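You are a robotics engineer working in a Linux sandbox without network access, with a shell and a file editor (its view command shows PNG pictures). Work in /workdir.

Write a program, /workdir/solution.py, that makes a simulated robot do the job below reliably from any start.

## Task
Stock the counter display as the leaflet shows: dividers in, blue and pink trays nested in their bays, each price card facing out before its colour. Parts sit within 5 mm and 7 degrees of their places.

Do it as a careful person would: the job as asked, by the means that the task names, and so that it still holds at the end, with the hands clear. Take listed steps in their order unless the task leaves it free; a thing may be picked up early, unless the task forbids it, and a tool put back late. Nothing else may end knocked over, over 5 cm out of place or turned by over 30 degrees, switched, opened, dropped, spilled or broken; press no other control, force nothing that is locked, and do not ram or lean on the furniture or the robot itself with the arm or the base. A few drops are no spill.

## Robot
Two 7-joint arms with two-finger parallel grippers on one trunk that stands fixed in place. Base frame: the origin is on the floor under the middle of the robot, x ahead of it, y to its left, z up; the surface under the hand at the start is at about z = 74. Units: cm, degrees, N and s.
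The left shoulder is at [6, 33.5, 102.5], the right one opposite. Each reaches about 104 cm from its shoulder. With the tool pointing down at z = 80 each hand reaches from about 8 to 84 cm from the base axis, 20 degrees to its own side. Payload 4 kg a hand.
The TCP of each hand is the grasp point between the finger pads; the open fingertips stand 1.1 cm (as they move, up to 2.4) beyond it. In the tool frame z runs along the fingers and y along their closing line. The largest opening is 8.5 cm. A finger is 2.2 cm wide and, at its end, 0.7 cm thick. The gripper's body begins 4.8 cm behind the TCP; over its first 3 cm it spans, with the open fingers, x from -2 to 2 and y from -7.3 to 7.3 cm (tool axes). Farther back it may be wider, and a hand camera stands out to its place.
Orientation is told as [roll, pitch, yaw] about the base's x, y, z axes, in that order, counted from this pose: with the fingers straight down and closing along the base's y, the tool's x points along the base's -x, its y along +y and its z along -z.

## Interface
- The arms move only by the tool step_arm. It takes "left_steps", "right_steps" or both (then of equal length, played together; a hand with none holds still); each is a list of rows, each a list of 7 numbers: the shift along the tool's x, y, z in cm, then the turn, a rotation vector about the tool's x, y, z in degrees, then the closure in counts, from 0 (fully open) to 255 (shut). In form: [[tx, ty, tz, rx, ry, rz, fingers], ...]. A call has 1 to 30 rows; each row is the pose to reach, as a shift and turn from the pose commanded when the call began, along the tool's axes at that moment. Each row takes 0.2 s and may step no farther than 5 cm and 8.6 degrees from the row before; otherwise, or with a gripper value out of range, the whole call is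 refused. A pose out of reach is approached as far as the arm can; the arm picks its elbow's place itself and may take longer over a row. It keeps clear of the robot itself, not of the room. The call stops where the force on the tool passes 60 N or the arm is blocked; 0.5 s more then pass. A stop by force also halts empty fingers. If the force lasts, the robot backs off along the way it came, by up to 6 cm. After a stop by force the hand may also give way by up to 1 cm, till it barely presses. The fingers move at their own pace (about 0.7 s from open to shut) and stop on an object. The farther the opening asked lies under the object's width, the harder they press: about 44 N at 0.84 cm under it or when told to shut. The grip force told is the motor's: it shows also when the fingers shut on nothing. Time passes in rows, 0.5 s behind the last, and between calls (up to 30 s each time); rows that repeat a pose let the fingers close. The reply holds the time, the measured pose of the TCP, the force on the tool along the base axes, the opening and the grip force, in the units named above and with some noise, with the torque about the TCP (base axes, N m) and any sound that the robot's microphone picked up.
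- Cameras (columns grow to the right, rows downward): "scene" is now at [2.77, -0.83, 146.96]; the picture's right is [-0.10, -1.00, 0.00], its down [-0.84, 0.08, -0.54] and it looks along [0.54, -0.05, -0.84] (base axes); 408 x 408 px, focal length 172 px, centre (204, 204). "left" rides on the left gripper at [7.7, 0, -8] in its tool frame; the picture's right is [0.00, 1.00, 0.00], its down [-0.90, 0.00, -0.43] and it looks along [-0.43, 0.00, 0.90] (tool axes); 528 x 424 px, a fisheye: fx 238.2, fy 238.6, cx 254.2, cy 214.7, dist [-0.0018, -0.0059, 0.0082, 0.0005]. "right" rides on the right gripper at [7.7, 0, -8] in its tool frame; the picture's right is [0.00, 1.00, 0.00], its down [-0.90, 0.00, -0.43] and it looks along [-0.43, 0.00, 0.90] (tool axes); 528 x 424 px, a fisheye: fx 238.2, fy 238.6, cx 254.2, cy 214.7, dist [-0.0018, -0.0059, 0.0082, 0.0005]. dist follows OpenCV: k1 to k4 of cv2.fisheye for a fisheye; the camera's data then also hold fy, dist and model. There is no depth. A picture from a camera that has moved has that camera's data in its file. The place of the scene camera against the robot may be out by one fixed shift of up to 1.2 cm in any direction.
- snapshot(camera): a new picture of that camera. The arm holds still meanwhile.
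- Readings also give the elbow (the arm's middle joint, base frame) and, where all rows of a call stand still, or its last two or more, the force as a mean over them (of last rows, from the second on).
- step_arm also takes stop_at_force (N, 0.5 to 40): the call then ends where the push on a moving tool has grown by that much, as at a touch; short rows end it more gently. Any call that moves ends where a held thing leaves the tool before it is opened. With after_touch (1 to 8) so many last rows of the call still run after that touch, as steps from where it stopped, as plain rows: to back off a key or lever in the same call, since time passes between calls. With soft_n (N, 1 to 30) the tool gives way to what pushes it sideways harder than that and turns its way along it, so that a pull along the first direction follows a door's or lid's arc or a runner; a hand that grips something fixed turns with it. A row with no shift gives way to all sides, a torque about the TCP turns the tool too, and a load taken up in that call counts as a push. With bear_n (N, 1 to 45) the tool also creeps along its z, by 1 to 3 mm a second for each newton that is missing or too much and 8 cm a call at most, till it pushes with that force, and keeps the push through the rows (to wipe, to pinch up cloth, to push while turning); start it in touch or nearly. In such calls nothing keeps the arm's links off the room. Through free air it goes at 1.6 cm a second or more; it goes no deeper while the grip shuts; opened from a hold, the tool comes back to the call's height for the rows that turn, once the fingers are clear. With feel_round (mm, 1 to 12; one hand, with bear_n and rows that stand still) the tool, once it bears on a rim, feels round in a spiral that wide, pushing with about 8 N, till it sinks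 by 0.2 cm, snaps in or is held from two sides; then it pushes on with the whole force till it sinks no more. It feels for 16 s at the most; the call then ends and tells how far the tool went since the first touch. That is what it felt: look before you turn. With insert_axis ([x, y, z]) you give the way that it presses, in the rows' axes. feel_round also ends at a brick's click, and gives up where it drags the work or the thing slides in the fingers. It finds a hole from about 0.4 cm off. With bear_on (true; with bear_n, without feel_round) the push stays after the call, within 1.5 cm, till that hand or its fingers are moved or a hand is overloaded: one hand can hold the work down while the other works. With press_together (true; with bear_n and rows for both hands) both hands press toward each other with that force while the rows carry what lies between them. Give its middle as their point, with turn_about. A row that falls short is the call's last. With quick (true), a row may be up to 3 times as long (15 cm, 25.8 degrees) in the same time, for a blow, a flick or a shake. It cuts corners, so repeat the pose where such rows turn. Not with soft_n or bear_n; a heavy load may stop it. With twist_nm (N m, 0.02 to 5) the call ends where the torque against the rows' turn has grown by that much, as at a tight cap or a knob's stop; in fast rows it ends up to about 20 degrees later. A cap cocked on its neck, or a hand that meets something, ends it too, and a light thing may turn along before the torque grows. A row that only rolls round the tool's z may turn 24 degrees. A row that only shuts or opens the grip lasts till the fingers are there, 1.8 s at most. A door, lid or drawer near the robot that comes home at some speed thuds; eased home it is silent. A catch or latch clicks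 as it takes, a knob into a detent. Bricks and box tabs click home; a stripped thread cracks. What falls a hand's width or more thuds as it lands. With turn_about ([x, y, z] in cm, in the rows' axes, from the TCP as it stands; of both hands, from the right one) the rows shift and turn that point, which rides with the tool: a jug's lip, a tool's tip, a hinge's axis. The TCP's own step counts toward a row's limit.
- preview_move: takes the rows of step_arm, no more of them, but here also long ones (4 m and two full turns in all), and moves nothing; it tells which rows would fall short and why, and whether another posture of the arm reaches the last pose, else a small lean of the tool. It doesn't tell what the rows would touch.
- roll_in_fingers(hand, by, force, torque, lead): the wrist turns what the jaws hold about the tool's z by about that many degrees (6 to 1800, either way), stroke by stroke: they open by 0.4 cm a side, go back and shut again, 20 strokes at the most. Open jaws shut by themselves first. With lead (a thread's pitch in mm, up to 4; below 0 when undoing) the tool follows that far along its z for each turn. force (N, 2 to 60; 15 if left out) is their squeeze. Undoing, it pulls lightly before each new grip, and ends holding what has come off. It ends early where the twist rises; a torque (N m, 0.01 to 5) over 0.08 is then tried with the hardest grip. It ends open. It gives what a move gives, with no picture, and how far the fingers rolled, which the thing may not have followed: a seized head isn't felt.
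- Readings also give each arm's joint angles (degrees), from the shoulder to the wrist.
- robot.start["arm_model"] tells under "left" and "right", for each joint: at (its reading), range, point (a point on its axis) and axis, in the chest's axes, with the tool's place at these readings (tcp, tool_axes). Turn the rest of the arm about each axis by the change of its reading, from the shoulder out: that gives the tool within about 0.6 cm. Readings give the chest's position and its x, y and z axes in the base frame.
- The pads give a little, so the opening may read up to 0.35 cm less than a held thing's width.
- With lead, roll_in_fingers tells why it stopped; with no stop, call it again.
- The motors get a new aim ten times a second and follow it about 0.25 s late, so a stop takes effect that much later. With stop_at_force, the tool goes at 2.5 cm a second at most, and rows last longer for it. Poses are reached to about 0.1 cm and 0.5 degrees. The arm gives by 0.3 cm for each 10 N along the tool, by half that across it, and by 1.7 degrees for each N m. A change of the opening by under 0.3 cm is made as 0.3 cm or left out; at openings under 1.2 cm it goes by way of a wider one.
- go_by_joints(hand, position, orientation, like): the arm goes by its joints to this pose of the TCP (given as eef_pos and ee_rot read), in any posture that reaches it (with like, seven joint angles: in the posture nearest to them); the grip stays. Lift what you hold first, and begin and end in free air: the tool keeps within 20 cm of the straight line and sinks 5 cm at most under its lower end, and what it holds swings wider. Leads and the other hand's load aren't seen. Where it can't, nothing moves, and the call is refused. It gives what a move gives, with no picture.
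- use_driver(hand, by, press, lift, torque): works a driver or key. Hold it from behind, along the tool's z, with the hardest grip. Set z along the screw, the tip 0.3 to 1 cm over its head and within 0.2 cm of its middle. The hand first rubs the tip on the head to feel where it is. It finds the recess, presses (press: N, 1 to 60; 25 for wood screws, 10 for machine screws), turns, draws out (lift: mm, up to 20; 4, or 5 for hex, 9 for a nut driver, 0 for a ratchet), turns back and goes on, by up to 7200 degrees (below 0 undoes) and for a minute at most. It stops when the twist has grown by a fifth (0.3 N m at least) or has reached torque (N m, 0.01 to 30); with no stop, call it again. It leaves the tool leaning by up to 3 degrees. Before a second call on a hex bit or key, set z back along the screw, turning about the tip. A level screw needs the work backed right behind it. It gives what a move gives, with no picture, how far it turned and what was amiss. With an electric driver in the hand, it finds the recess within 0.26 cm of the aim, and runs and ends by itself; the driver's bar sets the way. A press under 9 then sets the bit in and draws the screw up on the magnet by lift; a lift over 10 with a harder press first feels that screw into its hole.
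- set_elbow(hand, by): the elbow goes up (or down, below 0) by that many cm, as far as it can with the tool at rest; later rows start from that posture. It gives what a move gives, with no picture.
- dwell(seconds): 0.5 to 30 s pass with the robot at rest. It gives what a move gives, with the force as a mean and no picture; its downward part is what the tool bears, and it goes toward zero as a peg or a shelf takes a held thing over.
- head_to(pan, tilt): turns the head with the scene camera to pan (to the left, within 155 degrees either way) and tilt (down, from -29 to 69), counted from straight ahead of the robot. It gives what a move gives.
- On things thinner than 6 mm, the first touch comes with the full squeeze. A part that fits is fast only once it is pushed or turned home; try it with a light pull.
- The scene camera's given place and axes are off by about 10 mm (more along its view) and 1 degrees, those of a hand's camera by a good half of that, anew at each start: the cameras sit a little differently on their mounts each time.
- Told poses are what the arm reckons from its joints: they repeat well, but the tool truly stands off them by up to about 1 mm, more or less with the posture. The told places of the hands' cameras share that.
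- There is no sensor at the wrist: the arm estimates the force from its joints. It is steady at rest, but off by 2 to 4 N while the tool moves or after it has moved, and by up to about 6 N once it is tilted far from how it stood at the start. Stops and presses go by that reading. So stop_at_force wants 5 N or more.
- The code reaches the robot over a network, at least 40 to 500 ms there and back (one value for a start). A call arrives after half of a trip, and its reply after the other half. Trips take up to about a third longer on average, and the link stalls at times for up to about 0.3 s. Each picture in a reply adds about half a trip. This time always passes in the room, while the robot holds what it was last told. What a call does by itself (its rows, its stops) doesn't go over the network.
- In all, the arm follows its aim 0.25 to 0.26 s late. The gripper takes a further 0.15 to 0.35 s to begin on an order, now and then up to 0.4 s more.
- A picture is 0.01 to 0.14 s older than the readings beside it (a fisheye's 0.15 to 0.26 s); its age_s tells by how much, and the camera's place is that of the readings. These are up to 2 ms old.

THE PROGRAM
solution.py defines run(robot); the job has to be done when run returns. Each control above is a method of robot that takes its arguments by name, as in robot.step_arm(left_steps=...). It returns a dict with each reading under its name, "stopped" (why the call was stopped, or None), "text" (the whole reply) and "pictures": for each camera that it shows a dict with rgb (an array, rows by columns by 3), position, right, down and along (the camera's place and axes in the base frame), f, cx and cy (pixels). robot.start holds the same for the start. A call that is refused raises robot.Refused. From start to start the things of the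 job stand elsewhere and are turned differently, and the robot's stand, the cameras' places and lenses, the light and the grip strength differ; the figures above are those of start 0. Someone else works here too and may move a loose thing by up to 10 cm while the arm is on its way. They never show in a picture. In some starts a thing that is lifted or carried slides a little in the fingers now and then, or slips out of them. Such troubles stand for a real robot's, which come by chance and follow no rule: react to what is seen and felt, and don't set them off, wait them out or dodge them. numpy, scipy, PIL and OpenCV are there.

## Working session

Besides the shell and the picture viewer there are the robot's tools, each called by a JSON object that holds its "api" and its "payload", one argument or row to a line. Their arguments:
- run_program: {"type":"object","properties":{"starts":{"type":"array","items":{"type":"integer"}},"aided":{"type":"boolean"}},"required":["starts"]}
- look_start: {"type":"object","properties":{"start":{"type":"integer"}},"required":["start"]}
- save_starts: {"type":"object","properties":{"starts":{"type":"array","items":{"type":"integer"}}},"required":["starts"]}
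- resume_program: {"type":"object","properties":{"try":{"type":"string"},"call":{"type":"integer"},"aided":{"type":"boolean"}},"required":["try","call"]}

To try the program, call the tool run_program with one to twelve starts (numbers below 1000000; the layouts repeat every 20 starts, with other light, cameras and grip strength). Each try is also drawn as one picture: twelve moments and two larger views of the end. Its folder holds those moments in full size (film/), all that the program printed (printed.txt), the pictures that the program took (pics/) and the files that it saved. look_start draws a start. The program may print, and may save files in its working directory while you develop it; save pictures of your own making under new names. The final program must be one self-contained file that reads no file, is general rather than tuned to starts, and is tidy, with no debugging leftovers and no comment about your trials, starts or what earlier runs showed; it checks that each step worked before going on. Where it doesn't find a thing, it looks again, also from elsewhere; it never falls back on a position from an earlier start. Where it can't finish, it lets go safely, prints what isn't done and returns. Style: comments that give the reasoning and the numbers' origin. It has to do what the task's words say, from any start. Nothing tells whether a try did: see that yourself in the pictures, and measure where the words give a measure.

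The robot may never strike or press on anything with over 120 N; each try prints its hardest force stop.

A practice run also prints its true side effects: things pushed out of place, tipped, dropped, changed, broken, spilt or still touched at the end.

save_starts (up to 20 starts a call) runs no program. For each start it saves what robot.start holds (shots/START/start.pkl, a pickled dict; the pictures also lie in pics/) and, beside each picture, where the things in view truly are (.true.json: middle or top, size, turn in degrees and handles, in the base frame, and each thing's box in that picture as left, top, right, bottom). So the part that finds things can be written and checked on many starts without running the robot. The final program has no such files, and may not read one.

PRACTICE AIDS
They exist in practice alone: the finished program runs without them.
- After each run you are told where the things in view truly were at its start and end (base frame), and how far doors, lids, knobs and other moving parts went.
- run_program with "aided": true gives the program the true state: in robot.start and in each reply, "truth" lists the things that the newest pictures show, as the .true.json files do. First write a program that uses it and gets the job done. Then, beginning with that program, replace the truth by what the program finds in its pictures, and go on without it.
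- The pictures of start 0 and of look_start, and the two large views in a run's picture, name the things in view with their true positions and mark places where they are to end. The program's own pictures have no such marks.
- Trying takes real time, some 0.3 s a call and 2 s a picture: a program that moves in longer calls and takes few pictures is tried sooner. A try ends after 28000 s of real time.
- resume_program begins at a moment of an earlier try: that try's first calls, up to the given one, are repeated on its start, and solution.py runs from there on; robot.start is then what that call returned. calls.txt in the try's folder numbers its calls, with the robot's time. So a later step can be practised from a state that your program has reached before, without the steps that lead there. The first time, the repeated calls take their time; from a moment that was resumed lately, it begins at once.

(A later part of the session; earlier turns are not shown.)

{"api": "run_program", "payload": {
  "starts": [620,621,622,623,624]
}}

```text
start 620: the program ran to its end; ended at 1454 s after 737 calls; force stops 0; side effects: none; picture: runs/060_start620/film.png
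truly, at the start (base frame, cm): shelf divider middle [39.9, -13.1, 76.5], turned -90.0 degrees; shelf divider middle [44.5, -5.4, 76.5], turned -89.0 degrees; shelf divider middle [48.9, -2.7, 76.5], turned -85.0 degrees; snack tray middle [70.6, 18.1, 75.9], turned 92.0 degrees; snack tray middle [48.3, -47.3, 75.9], turned 69.0 degrees; snack tray middle [53.1, 36.3, 75.9], turned 124.0 degrees; snack tray middle [78.3, -30.6, 75.9], turned -102.0 degrees; snack tray middle [50.0, 18.9, 75.9], turned -101.0 degrees; snack tray middle [47.5, -30.8, 75.9], turned -81.0 degrees; snack tray middle [79.6, 36.7, 75.9], turned 91.0 degrees; price card middle [82.5, -46.9, 77.1], turned -88.0 degrees; price card middle [77.5, -47.0, 77.1], turned -88.0 degrees; counter display middle [62.7, -7.0, 79.0], turned -90.0 degrees
truly, at the end (base frame, cm): shelf divider middle [63.1, -19.7, 78.7], turned 0.0 degrees; shelf divider middle [63.1, -7.0, 78.7], turned 0.0 degrees; shelf divider middle [63.1, 5.9, 78.7], turned -180.0 degrees; snack tray middle [63.0, -0.7, 79.2], turned 90.0 degrees; snack tray middle [63.1, -0.7, 79.8], turned -90.0 degrees; snack tray middle [63.0, -0.7, 78.7], turned -90.0 degrees; snack tray middle [63.1, -13.4, 78.7], turned -90.0 degrees; snack tray middle [63.1, -13.4, 78.1], turned 90.0 degrees; snack tray middle [63.1, -13.4, 79.2], turned 90.0 degrees; price card middle [53.0, -0.7, 76.9], turned -90.0 degrees; price card middle [53.0, -13.3, 76.9], turned -90.0 degrees
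the divider slipped out of the fingers; looking again
the pink tray slipped out of the fingers; looking again
the pink card slipped out of the fingers; looking again
The display is stocked.

start 621: the program ran to its end; ended at 1783 s after 777 calls; force stops 0; side effects: none; picture: runs/060_start621/film.png
truly, at the start (base frame, cm): shelf divider middle [35.7, 8.4, 76.5], turned 71.0 degrees; shelf divider middle [34.9, -18.3, 76.5], turned -88.0 degrees; shelf divider middle [43.2, -18.8, 76.5], turned 101.0 degrees; snack tray middle [73.6, 13.0, 75.9], turned -83.0 degrees; snack tray middle [38.3, -54.7, 75.9], turned 177.0 degrees; snack tray middle [49.5, 31.2, 75.9], turned 104.0 degrees; snack tray middle [63.9, -34.7, 75.9], turned -92.0 degrees; snack tray middle [50.0, 15.4, 75.9], turned -82.0 degrees; snack tray middle [45.7, -37.5, 75.9], turned -78.0 degrees; snack tray middle [76.6, 30.0, 75.9], turned 60.0 degrees; price card middle [65.2, -48.4, 77.1], turned -68.0 degrees; price card middle [60.6, -50.2, 77.1], turned -68.0 degrees; counter display middle [57.7, -12.0, 79.0], turned -90.0 degrees
truly, at the end (base frame, cm): shelf divider middle [58.1, -24.8, 78.7], turned 0.0 degrees; shelf divider middle [58.0, 0.8, 78.7], turned 0.0 degrees; shelf divider middle [58.0, -12.0, 78.7], turned 0.0 degrees; snack tray middle [58.0, -5.6, 79.2], turned 90.0 degrees; snack tray middle [58.0, -5.6, 78.7], turned 90.0 degrees; snack tray middle [58.0, -5.6, 79.8], turned -90.0 degrees; snack tray middle [58.0, -18.5, 78.1], turned -91.0 degrees; snack tray middle [58.0, -18.5, 79.2], turned -90.0 degrees; snack tray middle [58.0, -18.5, 78.7], turned 90.0 degrees; price card middle [47.9, -5.5, 76.9], turned -90.0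 degrees; price card middle [48.0, -18.3, 76.9], turned -90.0 degrees
the divider slipped out of the fingers; looking again
the divider slipped out of the fingers; looking again
the blue tray slipped out of the fingers; looking again
the pink tray slipped out of the fingers; looking again
the blue tray slipped out of the fingers; looking again
the pink card slipped out of the fingers; looking again
The display is stocked.

start 622: the program ran to its end; ended at 2041 s after 1080 calls; force stops 0; side effects: none; picture: runs/060_start622/film.png
truly, at the start (base frame, cm): shelf divider middle [25.4, 2.1, 76.5], turned 90.0 degrees; shelf divider middle [29.6, 1.3, 76.5], turned -88.0 degrees; shelf divider middle [34.1, 1.9, 76.5], turned -92.0 degrees; snack tray middle [54.9, 25.4, 75.9], turned -93.0 degrees; snack tray middle [41.6, -43.1, 75.9], turned 178.0 degrees; snack tray middle [33.4, 45.8, 75.9], turned 92.0 degrees; snack tray middle [61.5, -21.3, 75.9], turned -81.0 degrees; snack tray middle [34.6, 28.1, 75.9], turned -74.0 degrees; snack tray middle [33.6, -24.6, 75.9], turned -76.0 degrees; snack tray middle [59.6, 52.4, 75.9], turned -66.0 degrees; price card middle [66.1, -34.3, 77.1], turned -67.0 degrees; price card middle [61.5, -36.3, 77.1], turned -67.0 degrees; counter display middle [47.7, 3.0, 79.0], turned -90.0 degrees; leaflet middle [78.4, 10.6, 87.3], turned -97.0 degrees
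truly, at the end (base frame, cm): shelf divider middle [32.9, 62.4, 76.5], turned -180.0 degrees; shelf divider middle [48.0, -9.8, 78.7], turned 0.0 degrees; shelf divider middle [46.3, 2.1, 76.7], turned 104.0 degrees; snack tray middle [54.9, 25.4, 75.9], turned -93.0 degrees; snack tray middle [41.6, -43.1, 75.9], turned 178.0 degrees; snack tray middle [33.4, 45.8, 75.9], turned 92.0 degrees; snack tray middle [61.5, -21.3, 75.9], turned -81.0 degrees; snack tray middle [34.6, 28.1, 75.9], turned -74.0 degrees; snack tray middle [33.6, -24.6, 75.9], turned -76.0 degrees; snack tray middle [59.6, 52.4, 75.9], turned -66.0 degrees; price card middle [66.1, -34.3, 77.1], turned -67.0 degrees; price card middle [61.5, -36.3, 77.1], turned -67.0 degrees
the divider slipped out of the fingers; looking again
the divider slipped out of the fingers; looking again
the divider does not go into its place; looking again
the divider does not go into its place; looking again
the divider does not go into its place; looking again
the divider does not go into its place; looking again
the divider does not go into its place; looking again
the divider does not go into its place; looking again
the divider does not go into its place; looking again
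the divider does not go into its place; looking again
Stopping: no divider could be put in
Not done: divider, divider, blue tray, pink tray, blue tray, pink tray, blue tray, pink tray, blue tray, blue card, pink card

start 623: the program ran to its end; ended at 1379 s after 676 calls; force stops 0; side effects: none; picture: runs/060_start623/film.png
truly, at the start (base frame, cm): shelf divider middle [21.8, -14.3, 76.5], turned -90.0 degrees; shelf divider middle [25.7, -17.1, 76.5], turned -87.0 degrees; shelf divider middle [32.7, -19.6, 76.5], turned -85.0 degrees; snack tray middle [54.1, 7.8, 75.9], turned -87.0 degrees; snack tray middle [32.4, -62.6, 75.9], turned 9.0 degrees; snack tray middle [40.0, 31.3, 75.9], turned -169.0 degrees; snack tray middle [54.2, -41.1, 75.9], turned -89.0 degrees; snack tray middle [29.8, 6.8, 75.9], turned -89.0 degrees; snack tray middle [32.3, -42.4, 75.9], turned -70.0 degrees; snack tray middle [71.9, 26.1, 75.9], turned 154.0 degrees; price card middle [64.2, -55.7, 77.1], turned -114.0 degrees; price card middle [59.6, -53.7, 77.1], turned -114.0 degrees; counter display middle [47.7, -17.0, 79.0], turned -90.0 degrees; leaflet middle [77.5, -12.1, 87.3], turned -99.0 degrees
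truly, at the end (base frame, cm): shelf divider middle [48.1, -17.0, 78.7], turned -180.0 degrees; shelf divider middle [48.0, -4.2, 78.7], turned 0.0 degrees; shelf divider middle [48.1, -29.8, 78.7], turned 180.0 degrees; snack tray middle [48.0, -10.5, 78.1], turned -90.0 degrees; snack tray middle [48.0, -10.5, 78.7], turned 90.0 degrees; snack tray middle [48.1, -10.5, 79.2], turned -90.0 degrees; snack tray middle [48.0, -23.3, 79.8], turned -90.0 degrees; snack tray middle [48.0, -23.3, 79.2], turned -90.0 degrees; snack tray middle [48.0, -23.3, 78.7], turned 90.0 degrees; snack tray middle [48.0, -23.3, 78.1], turned 90.0 degrees; price card middle [64.2, -55.7, 77.1], turned -114.0 degrees; price card middle [59.6, -53.7, 77.1], turned -114.0 degrees
the divider slipped out of the fingers; looking again
the blue tray is not where it was; looking again
the pink tray slipped out of the fingers; looking again
the blue tray slipped out of the fingers; looking again
no blue tray can be taken; looking again
no blue tray can be taken; looking again
no blue tray can be taken; looking again
no blue tray can be taken; looking again
no blue tray can be taken; looking again
no blue tray can be taken; looking again
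no blue tray can be taken; looking again
no blue tray can be taken; looking again
Stopping: no blue tray could be put in
Not done: blue tray, blue card, pink card

start 624: the program ran to its end; ended at 2127 s after 955 calls; force stops 0; side effects: none; picture: runs/060_start624/film.png
truly, at the start (base frame, cm): shelf divider middle [31.2, -18.6, 76.5], turned -91.0 degrees; shelf divider middle [36.8, 0.0, 76.5], turned -84.0 degrees; shelf divider middle [43.1, -6.5, 76.5], turned -79.0 degrees; snack tray middle [63.0, 24.5, 75.9], turned -108.0 degrees; snack tray middle [51.1, -49.3, 75.9], turned 100.0 degrees; snack tray middle [44.2, 43.1, 75.9], turned 20.0 degrees; snack tray middle [64.3, -28.6, 75.9], turned -90.0 degrees; snack tray middle [38.9, 22.3, 75.9], turned -84.0 degrees; snack tray middle [43.6, -26.6, 75.9], turned -95.0 degrees; snack tray middle [73.0, 44.5, 75.9], turned -174.0 degrees; price card middle [74.8, -41.2, 77.1], turned -91.0 degrees; price card middle [69.8, -41.1, 77.1], turned -91.0 degrees; counter display middle [57.7, -2.0, 79.0], turned -90.0 degrees; ticket block middle [72.3, -41.2, 75.0], turned -91.0 degrees; leaflet middle [86.5, 7.2, 87.3], turned -90.0 degrees
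truly, at the end (base frame, cm): shelf divider middle [58.0, 10.8, 78.7], turned 0.0 degrees; shelf divider middle [58.1, -2.0, 78.7], turned 0.0 degrees; shelf divider middle [58.0, -14.7, 78.7], turned 0.0 degrees; snack tray middle [58.0, 4.3, 78.7], turned -91.0 degrees; snack tray middle [58.1, 4.3, 79.8], turned 89.0 degrees; snack tray middle [58.0, 4.3, 78.1], turned 89.0 degrees; snack tray middle [58.0, 4.3, 79.2], turned -91.0 degrees; snack tray middle [58.0, -8.4, 78.1], turned 90.0 degrees; snack tray middle [58.0, -8.4, 78.7], turned -90.0 degrees; snack tray middle [58.1, -8.4, 79.2], turned -90.0 degrees; price card middle [47.9, 4.3, 76.9], turned -90.0 degrees; price card middle [47.9, -8.4, 76.9], turned -90.0 degrees
the divider slipped out of the fingers; looking again
the divider slipped out of the fingers; looking again
the divider slipped out of the fingers; looking again
the fingers missed the blue tray; looking again
the blue tray slipped out of the fingers; looking again
the blue tray slipped out of the fingers; looking again
the blue card slipped out of the fingers; looking again
the pink card slipped out of the fingers; looking again
The display is stocked.
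```

```bash
cd /workdir && grep -v "^.\{10\} *refit\|not workable" runs/060_start622/log.txt | grep "choose\|RAISED\|located\|INJ\|pushed\|will drop\|filled\|review" | cut -c1-170 | head -36; echo;  grep -v "^.\{10\} *refit\|not workable" runs/060_start623/log.txt | grep "choose\|RAISED\|located\|INJ\|pushed\|will drop\|filled\|review" | cut -c1-170 | awk '$1>430' | head -20
```

```text
 78   146  choose (divider[25.39  2.18 73.92  0.08  0.09 89.96], right, 25, place[  0.  -12.8   2.2], 5.18)
 78   146  will drop [('divider', 2, 0.3519785136406768)]
 88   169    !! INJECTED drop [] time: 168.9 | left_eef_pos: [30.17, 48.12, 108.07] | left_ee_rot: [0.3, 0.0, 119.8] | left_contact_force: [-1.2, -0.1, -0.1] | left_mean 
 88   169  carry_out RAISED Trouble('the divider slipped out of the fingers')
 90   177    review [36.28 -4.36 76.43]
113   231      located divider [36.99 -0.95 78.71] up [-0.07 -0.98  0.19] 
126   267      located divider [34.18  2.   76.46] up [0.   0.01 1.  ] 
130   274  choose (divider[ 39.18  -2.07  78.22 -71.96 -40.82  55.45], left, 80, place[-15.   60.    0.9], 4.93)
143   306    review [33.17 60.56 74.82]
158   332  choose stroke (divider[  33.26   63.23   74.76   -0.9  -134.31  119.65], left, [33.27 63.99 77.96], [33.28 65.44 77.96]) yaw -90 -> -90
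165   356  pushed [33.3  65.2  87.16] [-50.  32.   6.  98. -10.  59. -28.]
165   356  review [33.28 63.34 76.43]
187   406    located divider [33.1  59.69 74.53] up [ 0.    0.99 -0.12] 
190   410  choose stroke (divider[33.11 62.18 74.82 96.8  -0.55 -0.18], left, [33.12 62.93 78.02], [33.13 64.38 78.02]) yaw -90 -> -90
197   434  pushed [33.13 64.03 87.24] [-43.  32.  16. 100. -16.  59. -23.]
197   434  review [33.12 62.17 76.43]
219   481    located divider [32.93 58.83 74.52] up [ 0.    0.99 -0.12] 
222   485  choose stroke (divider[32.95 61.31 74.83 97.07 -0.68 -0.29], left, [32.96 62.06 78.02], [32.97 63.52 78.02]) yaw -91 -> -91
229   509  pushed [32.9  63.17 87.26] [-36.  32.  24. 102. -20.  59. -19.]
229   509  review [32.88 61.31 76.43]
244   534  choose (divider[29.64  1.32 73.93  0.07  0.06 92.39], right, 0, place[  0.  -12.8   2.2], 5.27)
268   579    filled [0.02 0.18]
272   586  choose (divider[ 34.19   1.99  73.96   0.08  -0.38 -91.61], left, 0, place[0.  0.  2.2], 4.64)
272   586  will drop [('divider', 2, 0.8626885445638618)]
282   607    !! INJECTED drop [] time: 606.8 | left_eef_pos: [41.8, 2.61, 85.36] | left_ee_rot: [0.0, 0.1, 88.3] | left_contact_force: [-1.8, 0.0, 0.7] | left_mean force:
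282   607  carry_out RAISED Trouble('the divider slipped out of the fingers')
285   616    review [41.8   2.61 76.43]
308   694      located divider [44.6   3.12 77.5 ] up [0.   0.95 0.31] 
312   706  choose (divider[ 32.82  61.35  73.94  -0.06  -0.28 179.23], left, 0, place[0.  0.  2.2], 5.07)
379   803  carry_out RAISED Trouble('the divider does not go into its place')
395   839    review [32.89 61.34 76.43]
410   868  choose (divider[ 32.89  61.53  73.95   0.28  -0.23 179.  ], left, 25, place[0.  0.  2.2], 6.07)
478   975  carry_out RAISED Trouble('the divider does not go into its place')
495  1017    review [32.81 61.55 76.43]
510  1047  choose (divider[ 32.7   61.7   73.94   0.15  -0.38 179.39], left, 10, place[0.  0.  2.2], 7.98)
575  1149  carry_out RAISED Trouble('the divider does not go into its place')

435   826  choose (blue tray[ 54.08 -41.04  74.11  -0.4   -0.09   1.37], right, 35, place[0.  6.4 4. ], 8.35)
435   826  will drop [('tray', 2, 0.45549945189716223)]
447   850    !! INJECTED drop [] time: 850.1 | left_eef_pos: [29.97, 44.01, 107.97] | left_ee_rot: [0.0, 0.1, 120.0] | left_contact_force: [-0.9, 0.9, -0.7] | left_mean f
447   850  carry_out RAISED Trouble('the blue tray slipped out of the fingers')
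449   855    review [ 48.08 -19.52  75.91]
471   908      located blue tray [ 47.95 -23.22  79.97] up [-0.  0.  1.] 
477   921  choose RAISED Trouble('no blue tray can be taken')
477   921    review [ 47.95 -23.22  75.91]
501   978      located blue tray [ 47.96 -23.2   79.96] up [-0.  0.  1.] 
509   991  choose RAISED Trouble('no blue tray can be taken')
509   991    review [ 47.96 -23.2   75.91]
531  1045      located blue tray [ 47.94 -23.22  79.98] up [0. 0. 1.] 
537  1055  choose RAISED Trouble('no blue tray can be taken')
537  1055    review [ 47.94 -23.22  75.91]
558  1109      located blue tray [ 47.94 -23.21  79.95] up [-0.  0.  1.] 
564  1120  choose RAISED Trouble('no blue tray can be taken')
564  1120    review [ 47.94 -23.21  75.91]
585  1172      located blue tray [ 47.95 -23.22  79.94] up [-0.  0.  1.] 
591  1183  choose RAISED Trouble('no blue tray can be taken')
591  1183    review [ 47.95 -23.22  75.91]
```

View /workdir/runs/060_start622/film.png

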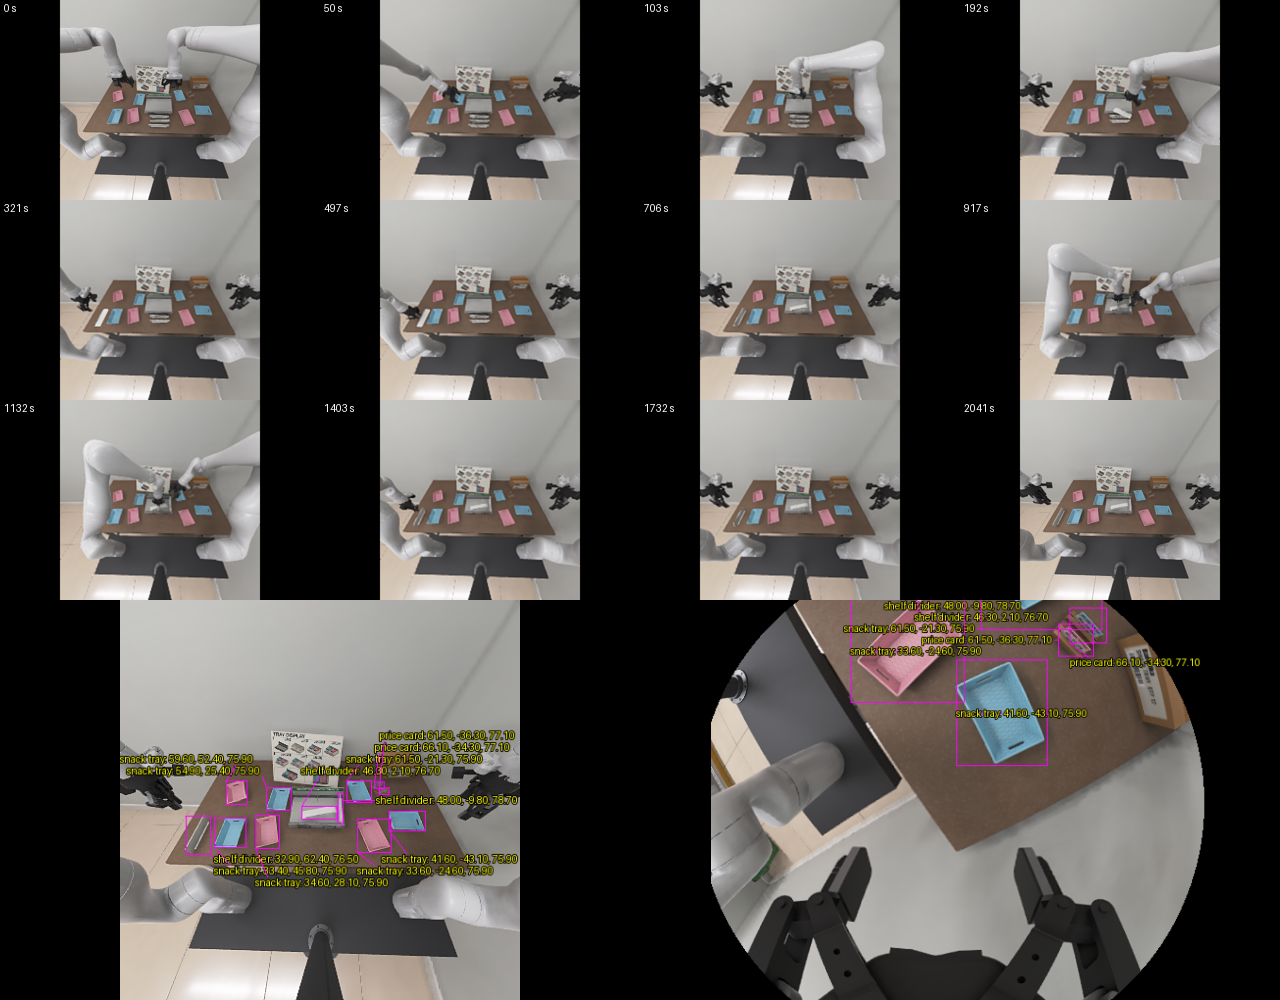

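```bash
cd /workdir && ls && wc -l src/*.py && cat build.sh && diff -rq src old/src_058
```

```text
__pycache__
a.txt
b.txt
build.sh
dev.py
e1.py
e2.py
ed.py
ends.py
ev.sh
fit1.pkl
fit2.pkl
lg.sh
m.sh
mkexp.py
mkx.py
mock.py
mont.py
off.py
old
pics
replay.py
runs
shots
solution.py
src
start0
stress.py
t10.py
t11.py
t12.py
t13.py
t14.py
t15.py
t16.py
t17.py
t18.py
t19.py
t20.py
t21.py
t22.py
t23.py
t24.py
t25.py
t26.py
t27.py
t28.py
t29.py
t30.py
t31.py
t32.py
t33.py
t34.py
t35.py
t36.py
t37.py
t38.py
t39.py
t40.py
t41.py
t42.py
t43.py
t44.py
t45.py
t46.py
t47.py
t48.py
t49.py
t5.py
t50.py
t51.py
t52.py
t53.py
t54.py
t55.py
t56.py
t57.py
t58.py
t59.py
t6.py
t60.py
t61.py
t62.py
t63.py
t64.py
t65.py
t66.py
t67.py
t68.py
t69.py
t7.py
t70.py
t71.py
t72.py
t73.py
t74.py
t75.py
t76.py
t77.py
t78.py
t79.py
t8.py
t80.py
t81.py
t82.py
t83.py
t84.py
t85.py
t86.py
t87.py
t88.py
t89.py
t9.py
t90.py
t91.py
t92.py
tail_dev.py
tail_survey.py
tr.sh
truth.py
v
v1.py
v2.py
v3.py
v4.py
v5.py
x1.py
x2.py
x3.py
    77 src/a_geometry.py
   309 src/b_vision.py
    86 src/c_models.py
   119 src/d_search.py
   232 src/e_arm.py
   122 src/f_room.py
   109 src/g_parts.py
   310 src/h_survey.py
   286 src/i_plan.py
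   332 src/j_job.py
    19 src/z_run.py
  2001 total
#!/bin/bash
# usage: build.sh [dev]  -> solution.py (dev appends the logging tail)
cd /workdir; cat src/[a-z]_*.py ${1:+tail_dev.py} > solution.py; python3 -m py_compile solution.py
```

```bash
cd /workdir && cat src/j_job.py src/z_run.py
```

```text
# ---------------------------------------------------------------- the job

KNOWN = (0.05, 0.02, 0.05, 0.05, 0.3, 0.05)     # how far a card that was just measured may lie off in the fingers
STEPS, TROUBLES = 40, 9     # the most for one place; sliding a card across the table takes about six steps


class Job(Planner):

    def __init__(self, robot):
        super().__init__(robot)
        self.arm = self.part = None         # the hand at work and its part
        self.home = self.opening = None     # where that was taken from, and how far the fingers were open for it

    def seat(self, place, near):
        """A part's pose in its place, the way round that is nearest to the pose `near`."""
        seats = [self.display.T @ place.seat @ flat(0, 0, 0, turn) for turn in place.kind.turns]
        return max(seats, key=lambda T: T[:3, 0] @ near[:3, 0])

    def grasp(self):
        """The tool's pose in the frame of the held part."""
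        return inv(self.part.T) @ self.arm.tool

    def measure(self, views, play, frame, stack=()):
        """Fits the part and the display to the same pictures, so that the arms' own errors drop out.

        Trays in `stack` slide with the part. A fit that is not sure is made anew with a narrow search, since a wide one can
        stray where grey lies before grey, and a poor one from guesses twice as wide as `play`. These have to be clearly better.
        Where the part's pose is KNOWN, only the display has to be confirmed: a card seen edge-on is just a faint line.
        """
        part, fixed = self.part, [self.display, *(each for each in self.parts() if each.place and each is not self.part)]
        sought = self.display if play is KNOWN else part
        things = [part, *fixed, *views]
        start, results = [thing.T for thing in things], []

        def restore(poses):
            for thing, T in zip(things, poses):
                thing.T = T

        for tries, guess in enumerate([*np.zeros((2, 6)), *(2 * np.array(play) * SPREAD)]):
            restore(start)
            unknowns = [Free(play, [part], frame), Free((0.3, 0.3, 0.05, 0.02, 0.02, 0.5), fixed, self.display.T),
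                        Free((0.6, 0.6, 0.001, 0.001, 0.001, 3), [part, *stack] * bool(stack), part.T),
                        *(Free([0.1] * 6, [view]) for view in views[1:])]
            part.T = frame @ pose(guess[:3], guess[3:]) @ inv(frame) @ part.T
            fit(views, [part, self.display], self.bodies, unknowns, (4, 4, 3) if tries == 1 else (14, 7, 4, 3))
            share = agreement(views[-1:], sought, self.bodies) * (agreement(views, self.display, self.bodies) > 0.35)
            results.append((share - 0.1 * bool(tries), [thing.T for thing in things]))
            if max(merit for merit, _ in results) > (0.6 if tries else SURE):
                break
        share, poses = max(results, key=lambda result: result[0])
        restore(poses if share > 0.45 else start)
        if share <= 0.45:
            raise Trouble("the %s is not seen where it should be" % sought.name)

    def watch(self, poses):
        """Posts the free hand where it sees the held part while the holding hand goes through these poses."""
        helper = self.other(self.arm)
        helper.asked = 8.5
        for T in self.posts(self.arm, self.part.T, poses):
            try:
                return self.travel(helper, T)
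            except NoWay:
                continue
        raise NoWay("no post for the %s hand to watch from" % helper.name)

    def pick(self, move):
        """Looks at the part from close by, takes it and lifts it. One that lies has just been seen from better angles."""
        arm, part = move.arm, move.part
        before, *onward = self.taking(move.grasp, part.T)
        self.travel(arm, before, then=onward)
        if not part.lies() and self.refit(part, [self.look(arm)], part.kind.play, (14, 7, 4, 3)) < 0.5:
            raise Trouble("the %s is not where it was" % part.name)
        at = move.grasp.on(part.T)
        arm.move(at @ pose((0, 0, -4)))
        arm.move(at, 0.6, hold=1, stop_at_force=7)
        if norm((arm.tool - at)[:3, 3]) > 0.4:
            raise Trouble("the fingers met something over the " + part.name)
        arm.grip(0)
        if not arm.holds():
            raise Trouble("the fingers missed the " + part.name)
        self.home = part.T = arm.tool @ inv(move.grasp.tool)
        self.opening = move.grasp.opening
        for T in self.lifts(part.T, move.grasp.tool):
            self.shift_part(T @ inv(move.grasp.tool), 2.0)

    def shift_part(self, goal, step=1.0, **options):
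        """Moves the held part straight to a pose. False if the arm was stopped."""
        grasp = self.grasp()
        done = self.arm.move(goal @ grasp, step, hold=2, **options)
        self.arm.track(self.part, grasp)
        return done

    def carry(self, goal, then=()):
        """Carries the held part to a pose of the tool; where there is no direct way, by the arm's resting place."""
        try:
            self.travel(self.arm, goal, self.part, then)
        except NoWay:
            self.rest(self.arm, self.part, afresh=True)
            self.travel(self.arm, goal, self.part, then)

    def show(self, stop):
        """Measures how a card lies in the fingers, with the help of the free hand, which then makes room again."""
        card, helper = self.part, self.other(self.arm)
        self.shift_part(stop, 2.0)
        self.watch([self.arm.tool])
        views = [self.look(self.arm), self.look(helper)]
        self.measure(views, card.kind.slide, self.arm.tool)
        if self.home[2, 2] < 0.7 and self.head_lead(card, views[1:]) < -0.02:
            card.T, self.home, card.ledge = card.T @ card.kind.flip, self.home @ card.kind.flip, None
            raise Trouble("the %s is held upside down" % card.name)
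        self.rest(helper)

    def line_up(self, move):
        """Measures how the part lies in the fingers and holds it just over its seat, till the pictures show it there."""
        part, stops = self.part, self.stops(move)
        if part.kind in self.cards:
            arms, play = [self.arm], KNOWN
            self.show(stops[0])
            self.shift_part(stops[1], 2.0)
        else:
            arms, play = [self.arm, self.other(self.arm)], part.kind.slide
            self.shift_part(stops[0], 2.0)
            self.measure([self.look(arm) for arm in arms], play, self.arm.tool)
        for _ in range(4):
            self.shift_part(self.before(self.seat(move.place, move.seat), 0.25, part.kind.mouth + 0.8))
            self.measure([self.look(arm) for arm in arms], play, self.arm.tool)
            move.seat = self.seat(move.place, move.seat)
            shift, turn = part.miss(self.before(move.seat, 0.25, part.kind.mouth + 0.8))
            if shift < 0.4 and turn < 3:
                return
        raise Trouble("the %s does not stay still in the fingers" % part.name)

    def lower(self, seat, short, aside):
        """Lowers the held part, with a guard on the force, till it is `short` over its seat; else it lifts it again.

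        The pictures tell its height to within 0.5 cm, and a part that has missed its slot stands at least 1.2 cm too high.
        """
        aim = shifted(seat, apply(flat(0, 0, 0, bearing(self.arm.tool[:3, 1])), (*aside, 0)))
        self.shift_part(raised(aim, self.part.kind.mouth + 0.4))
        self.shift_part(raised(aim, short or -0.15), 0.25, stop_at_force=6)
        if self.part.T[2, 3] - seat[2, 3] < max(short + 0.4, 0.7):
            return True
        self.shift_part(raised(aim, self.part.kind.mouth + 1.5))
        return False

    def insert(self, move):
        """Brings the held part over its place, lines it up by sight and lowers it."""
        arm, part = move.arm, move.part
        stop, *onward = self.placing(move, self.grasp())
        self.carry(stop, onward)
        if part.kind not in self.cards:
            self.watch([stop, *onward])
        for aside in part.kind.feel:
            self.line_up(move)
            seat = shifted(move.seat, move.place.lead * unit((arm.tool - part.T)[:3, 3] * [1, 1, 0]))
            short = self.release_height(move, seat @ self.grasp(), part.kind.spare)
            if short is None:
                break
            if self.lower(seat, short, aside):
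                return
        raise Trouble("the %s does not go into its place" % part.name)

    def let_go(self, opening):
        self.arm.grip(opening)
        self.arm.move(self.arm.sent @ BACK, 2.0, hold=2)

    def push(self, stroke):
        """Makes a stroke, bearing on the part with 8 N, and lifts the hand to where its camera sees the part."""
        arm, (above, touch, end, _) = stroke.arm, stroke.course
        self.arm, self.part, arm.asked = arm, stroke.part, TIPS_APART
        self.travel(arm, above, then=stroke.course[1:])
        arm.move(touch, 0.6, stop_at_force=7)
        arm.play([arm.sent], hold=7, bear_n=8)
        arm.move(raised(end, arm.sent[2, 3] - end[2, 3]), max(0.1, norm((end - touch)[:3, 3]) / 20), bear_n=8)
        arm.play([arm.sent], hold=10, bear_n=8)
        arm.move(raised(arm.sent, 11), 2.0, hold=2)
        stroke.part.T = shifted(stroke.goal, (arm.tool - end)[:3, 3] * [1, 1, 0])       # it may have been stopped short

    def trace(self, part, start):
        """Looks for a part at the end of a stroke, and else back along it, since the fingers may have slid off."""
        half = (start - part.middle()) * [0.5, 0.5, 0]
        for _ in range(3):
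            self.review(part.middle())
            if part not in self.lost:
                return
            part.T = shifted(part.T, half)
        part.T = shifted(part.T, -2 * half)

    def slide_tray(self, seat):
        """Slides the tray to the seat by its floor; the trays that it is nested in go along."""
        arm, tray = self.nearer(seat[:3, 3]), self.part
        touch = min((tray.T @ tool_pose((0, 0, 0.4), yaw) @ TIPS for yaw in (-90, 90)), key=lambda T: arm.strain([T]))
        self.push(Stroke(tray, arm, touch, flat(*seat[:3, 3], heading(seat)) @ inv(flat(*tray.T[:3, 3], heading(tray.T))), seat))

    def settle(self, place, arms=()):
        """Checks by sight how the part sits, with the arms that have it in view or else from close by.

        A tray that is over 2.5 mm or 2.5 degrees off is slid right.
        """
        part = self.part
        stack = [each for each in self.parts(part.kind) if each.place and each is not part and isinstance(part.kind, Tray)]
        for last in (False, False, False, True):
            for each in (part, *stack):
                each.T = self.seat(each.place or place, each.T)
            if part.kind in self.cards:
                views = self.close_ups(apply(part.T, (0, 0, 2.5)), 23, (-15, 25), 15)
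            else:
                views = [self.look(arm) for arm in arms] or self.close_ups(part.middle(), 25, (0, -75, 75))
            self.measure(views, part.kind.seated, part.T, stack)
            shift, turn = part.miss(self.seat(place, part.T))
            if last or not isinstance(part.kind, Tray) or (shift < 0.25 and turn < 2.5):
                break
            self.slide_tray(self.seat(place, part.T))
            arms = [self.arm]
        if shift > 0.45 or turn > 6 or (part.kind in self.cards and not self.faces_out(part, views)):
            raise Trouble("the %s does not sit right" % part.name)
        part.place = place

    def set_down(self, T):
        """Carries the held part to a pose on the table or in the block, and lets go where it touches.

        The fingers open as far as they did to take it; a lying card would else be drawn off the table on the lower one.
        """
        lifts = self.lifts(T, self.grasp())
        self.carry(lifts[-1])
        self.shift_part(lifts[0] @ inv(self.grasp()), 2.0)
        if not any(self.lower(T, 0, aside) for aside in self.part.kind.feel):
            self.shift_part(T, 0.25, stop_at_force=6)
        self.let_go(self.opening)

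    def carry_out(self, move):
        arm, part, place = move.arm, move.part, move.place
        self.arm, self.part = arm, part
        part.tried.append((arm, move.grasp))
        self.pick(move)
        if place in self.places:
            self.insert(move)
            self.let_go(part.kind.opening)
            self.settle(place, [arm, self.other(arm)])
        else:
            self.set_down(move.seat)
            self.review(part.middle())

    def put_back(self):
        """Sets the held part down where it was taken from, or else, this or the other way up, on a free spot near the hand."""
        arm, grasp = self.arm, self.grasp()
        try:
            return self.set_down(self.home)
        except NoWay:
            spots = [self.display.T @ spot.seat @ turn for spot in self.free_spots(self.part)
                     for turn in (np.eye(4), self.part.kind.flip)]
        costs = [self.effort(arm, [*self.lifts(T, grasp), T @ grasp]) + norm((T @ grasp - arm.tool)[:3, 3]) / 20 for T in spots]
        for number in np.argsort(costs)[:5]:
            try:
                return self.set_down(spots[number])
            except NoWay:
                continue
        raise NoWay("the %s cannot be set down" % self.part.name)

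    def free_hand(self):
        """Sets a held part down, and draws the fingers clear."""
        arm, part = self.arm, self.part
        if arm and arm.holds():
            self.shift_part(raised(part.T, max(0.0, self.table + CARRY - part.T[2, 3])))
            if self.gaps(apply(part.T, [part.shape.outline]), 0, [part])[0] < 2:
                self.shift_part(self.before(part.T, 2.5, 2))
            self.rest(self.other(arm))
            self.put_back()
        elif arm and arm.tool[2, 3] < self.table + 10:
            self.let_go(max(arm.asked, part.kind.opening))

    def recover(self, place):
        """Empties the hand and looks again. A part that has dropped into its place may stay there."""
        self.free_hand()
        self.rest_both()
        suspects = [self.part] if self.part else self.lost or self.loose(place.kind)
        if not suspects:
            return self.find_all([])
        self.arm, part = None, suspects[0]
        seat = self.seat(place, part.T)
        if not part.lies():     # it is first sought straight below
            below = raised(part.T, self.table + part.kind.stands - part.T[2, 3])
            part.T = seat if part.kind is place.kind and norm((part.T - seat)[:2, 3]) < 3 else below
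        self.review(part.middle())
        for unseen in self.lost[:1]:        # it would be in the way, so it gets a second look, from other sides
            self.review(unseen.middle())
        for self.part in self.loose(place.kind):
            shift, turn = self.part.miss(self.seat(place, self.part.T))
            if shift < (1.5 if isinstance(place.kind, Tray) else 0.45) and turn < 8:
                return self.settle(place)

    def advance(self, place):
        """Does one thing toward filling the place."""
        self.arm = self.part = None
        step = self.choose(place)
        if isinstance(step, Move):
            self.carry_out(step)
        else:
            start = step.part.middle()
            self.push(step)
            self.trace(step.part, start)

    def filled(self, place):
        return any(part.place is place for part in self.parts())

    def stock(self, place):
        """Works on one place till it is filled."""
        action, troubles = self.advance, 0
        for _ in range(STEPS):
            try:
                action(place)
                action = self.advance
            except Trouble as trouble:
                print("%s; looking again" % trouble)
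                action, troubles = self.recover, troubles + 1
            if self.filled(place):
                return
            if troubles == TROUBLES:
                break
        raise Trouble("no %s could be put in" % place.kind.name)

    def withdraw(self, arm):
        """Takes a hand away at the end. What it still holds is put back, or else lowered till it touches and let go."""
        try:
            if arm is self.arm:
                self.free_hand()
        except Trouble:
            arm.move(raised(arm.sent, self.table + 3 - arm.sent[2, 3]), 0.5, stop_at_force=6)
            self.let_go(self.part.kind.opening)
        self.rest(arm)


def run(robot):
    job = Job(robot)
    try:
        views = job.find_display()
        job.find_fixtures(views)
        job.find_all(views)
        for place in job.places:
            job.stock(place)
    except Trouble as trouble:
        print("Stopping: %s" % trouble)
    for arm in job.arms:
        try:
            job.withdraw(arm)
        except Trouble as trouble:
            print(trouble)
    left = [place.kind.name for place in job.places if not job.filled(place)]
    print("Not done: " + ", ".join(left) if left else "The display is stocked.")
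```

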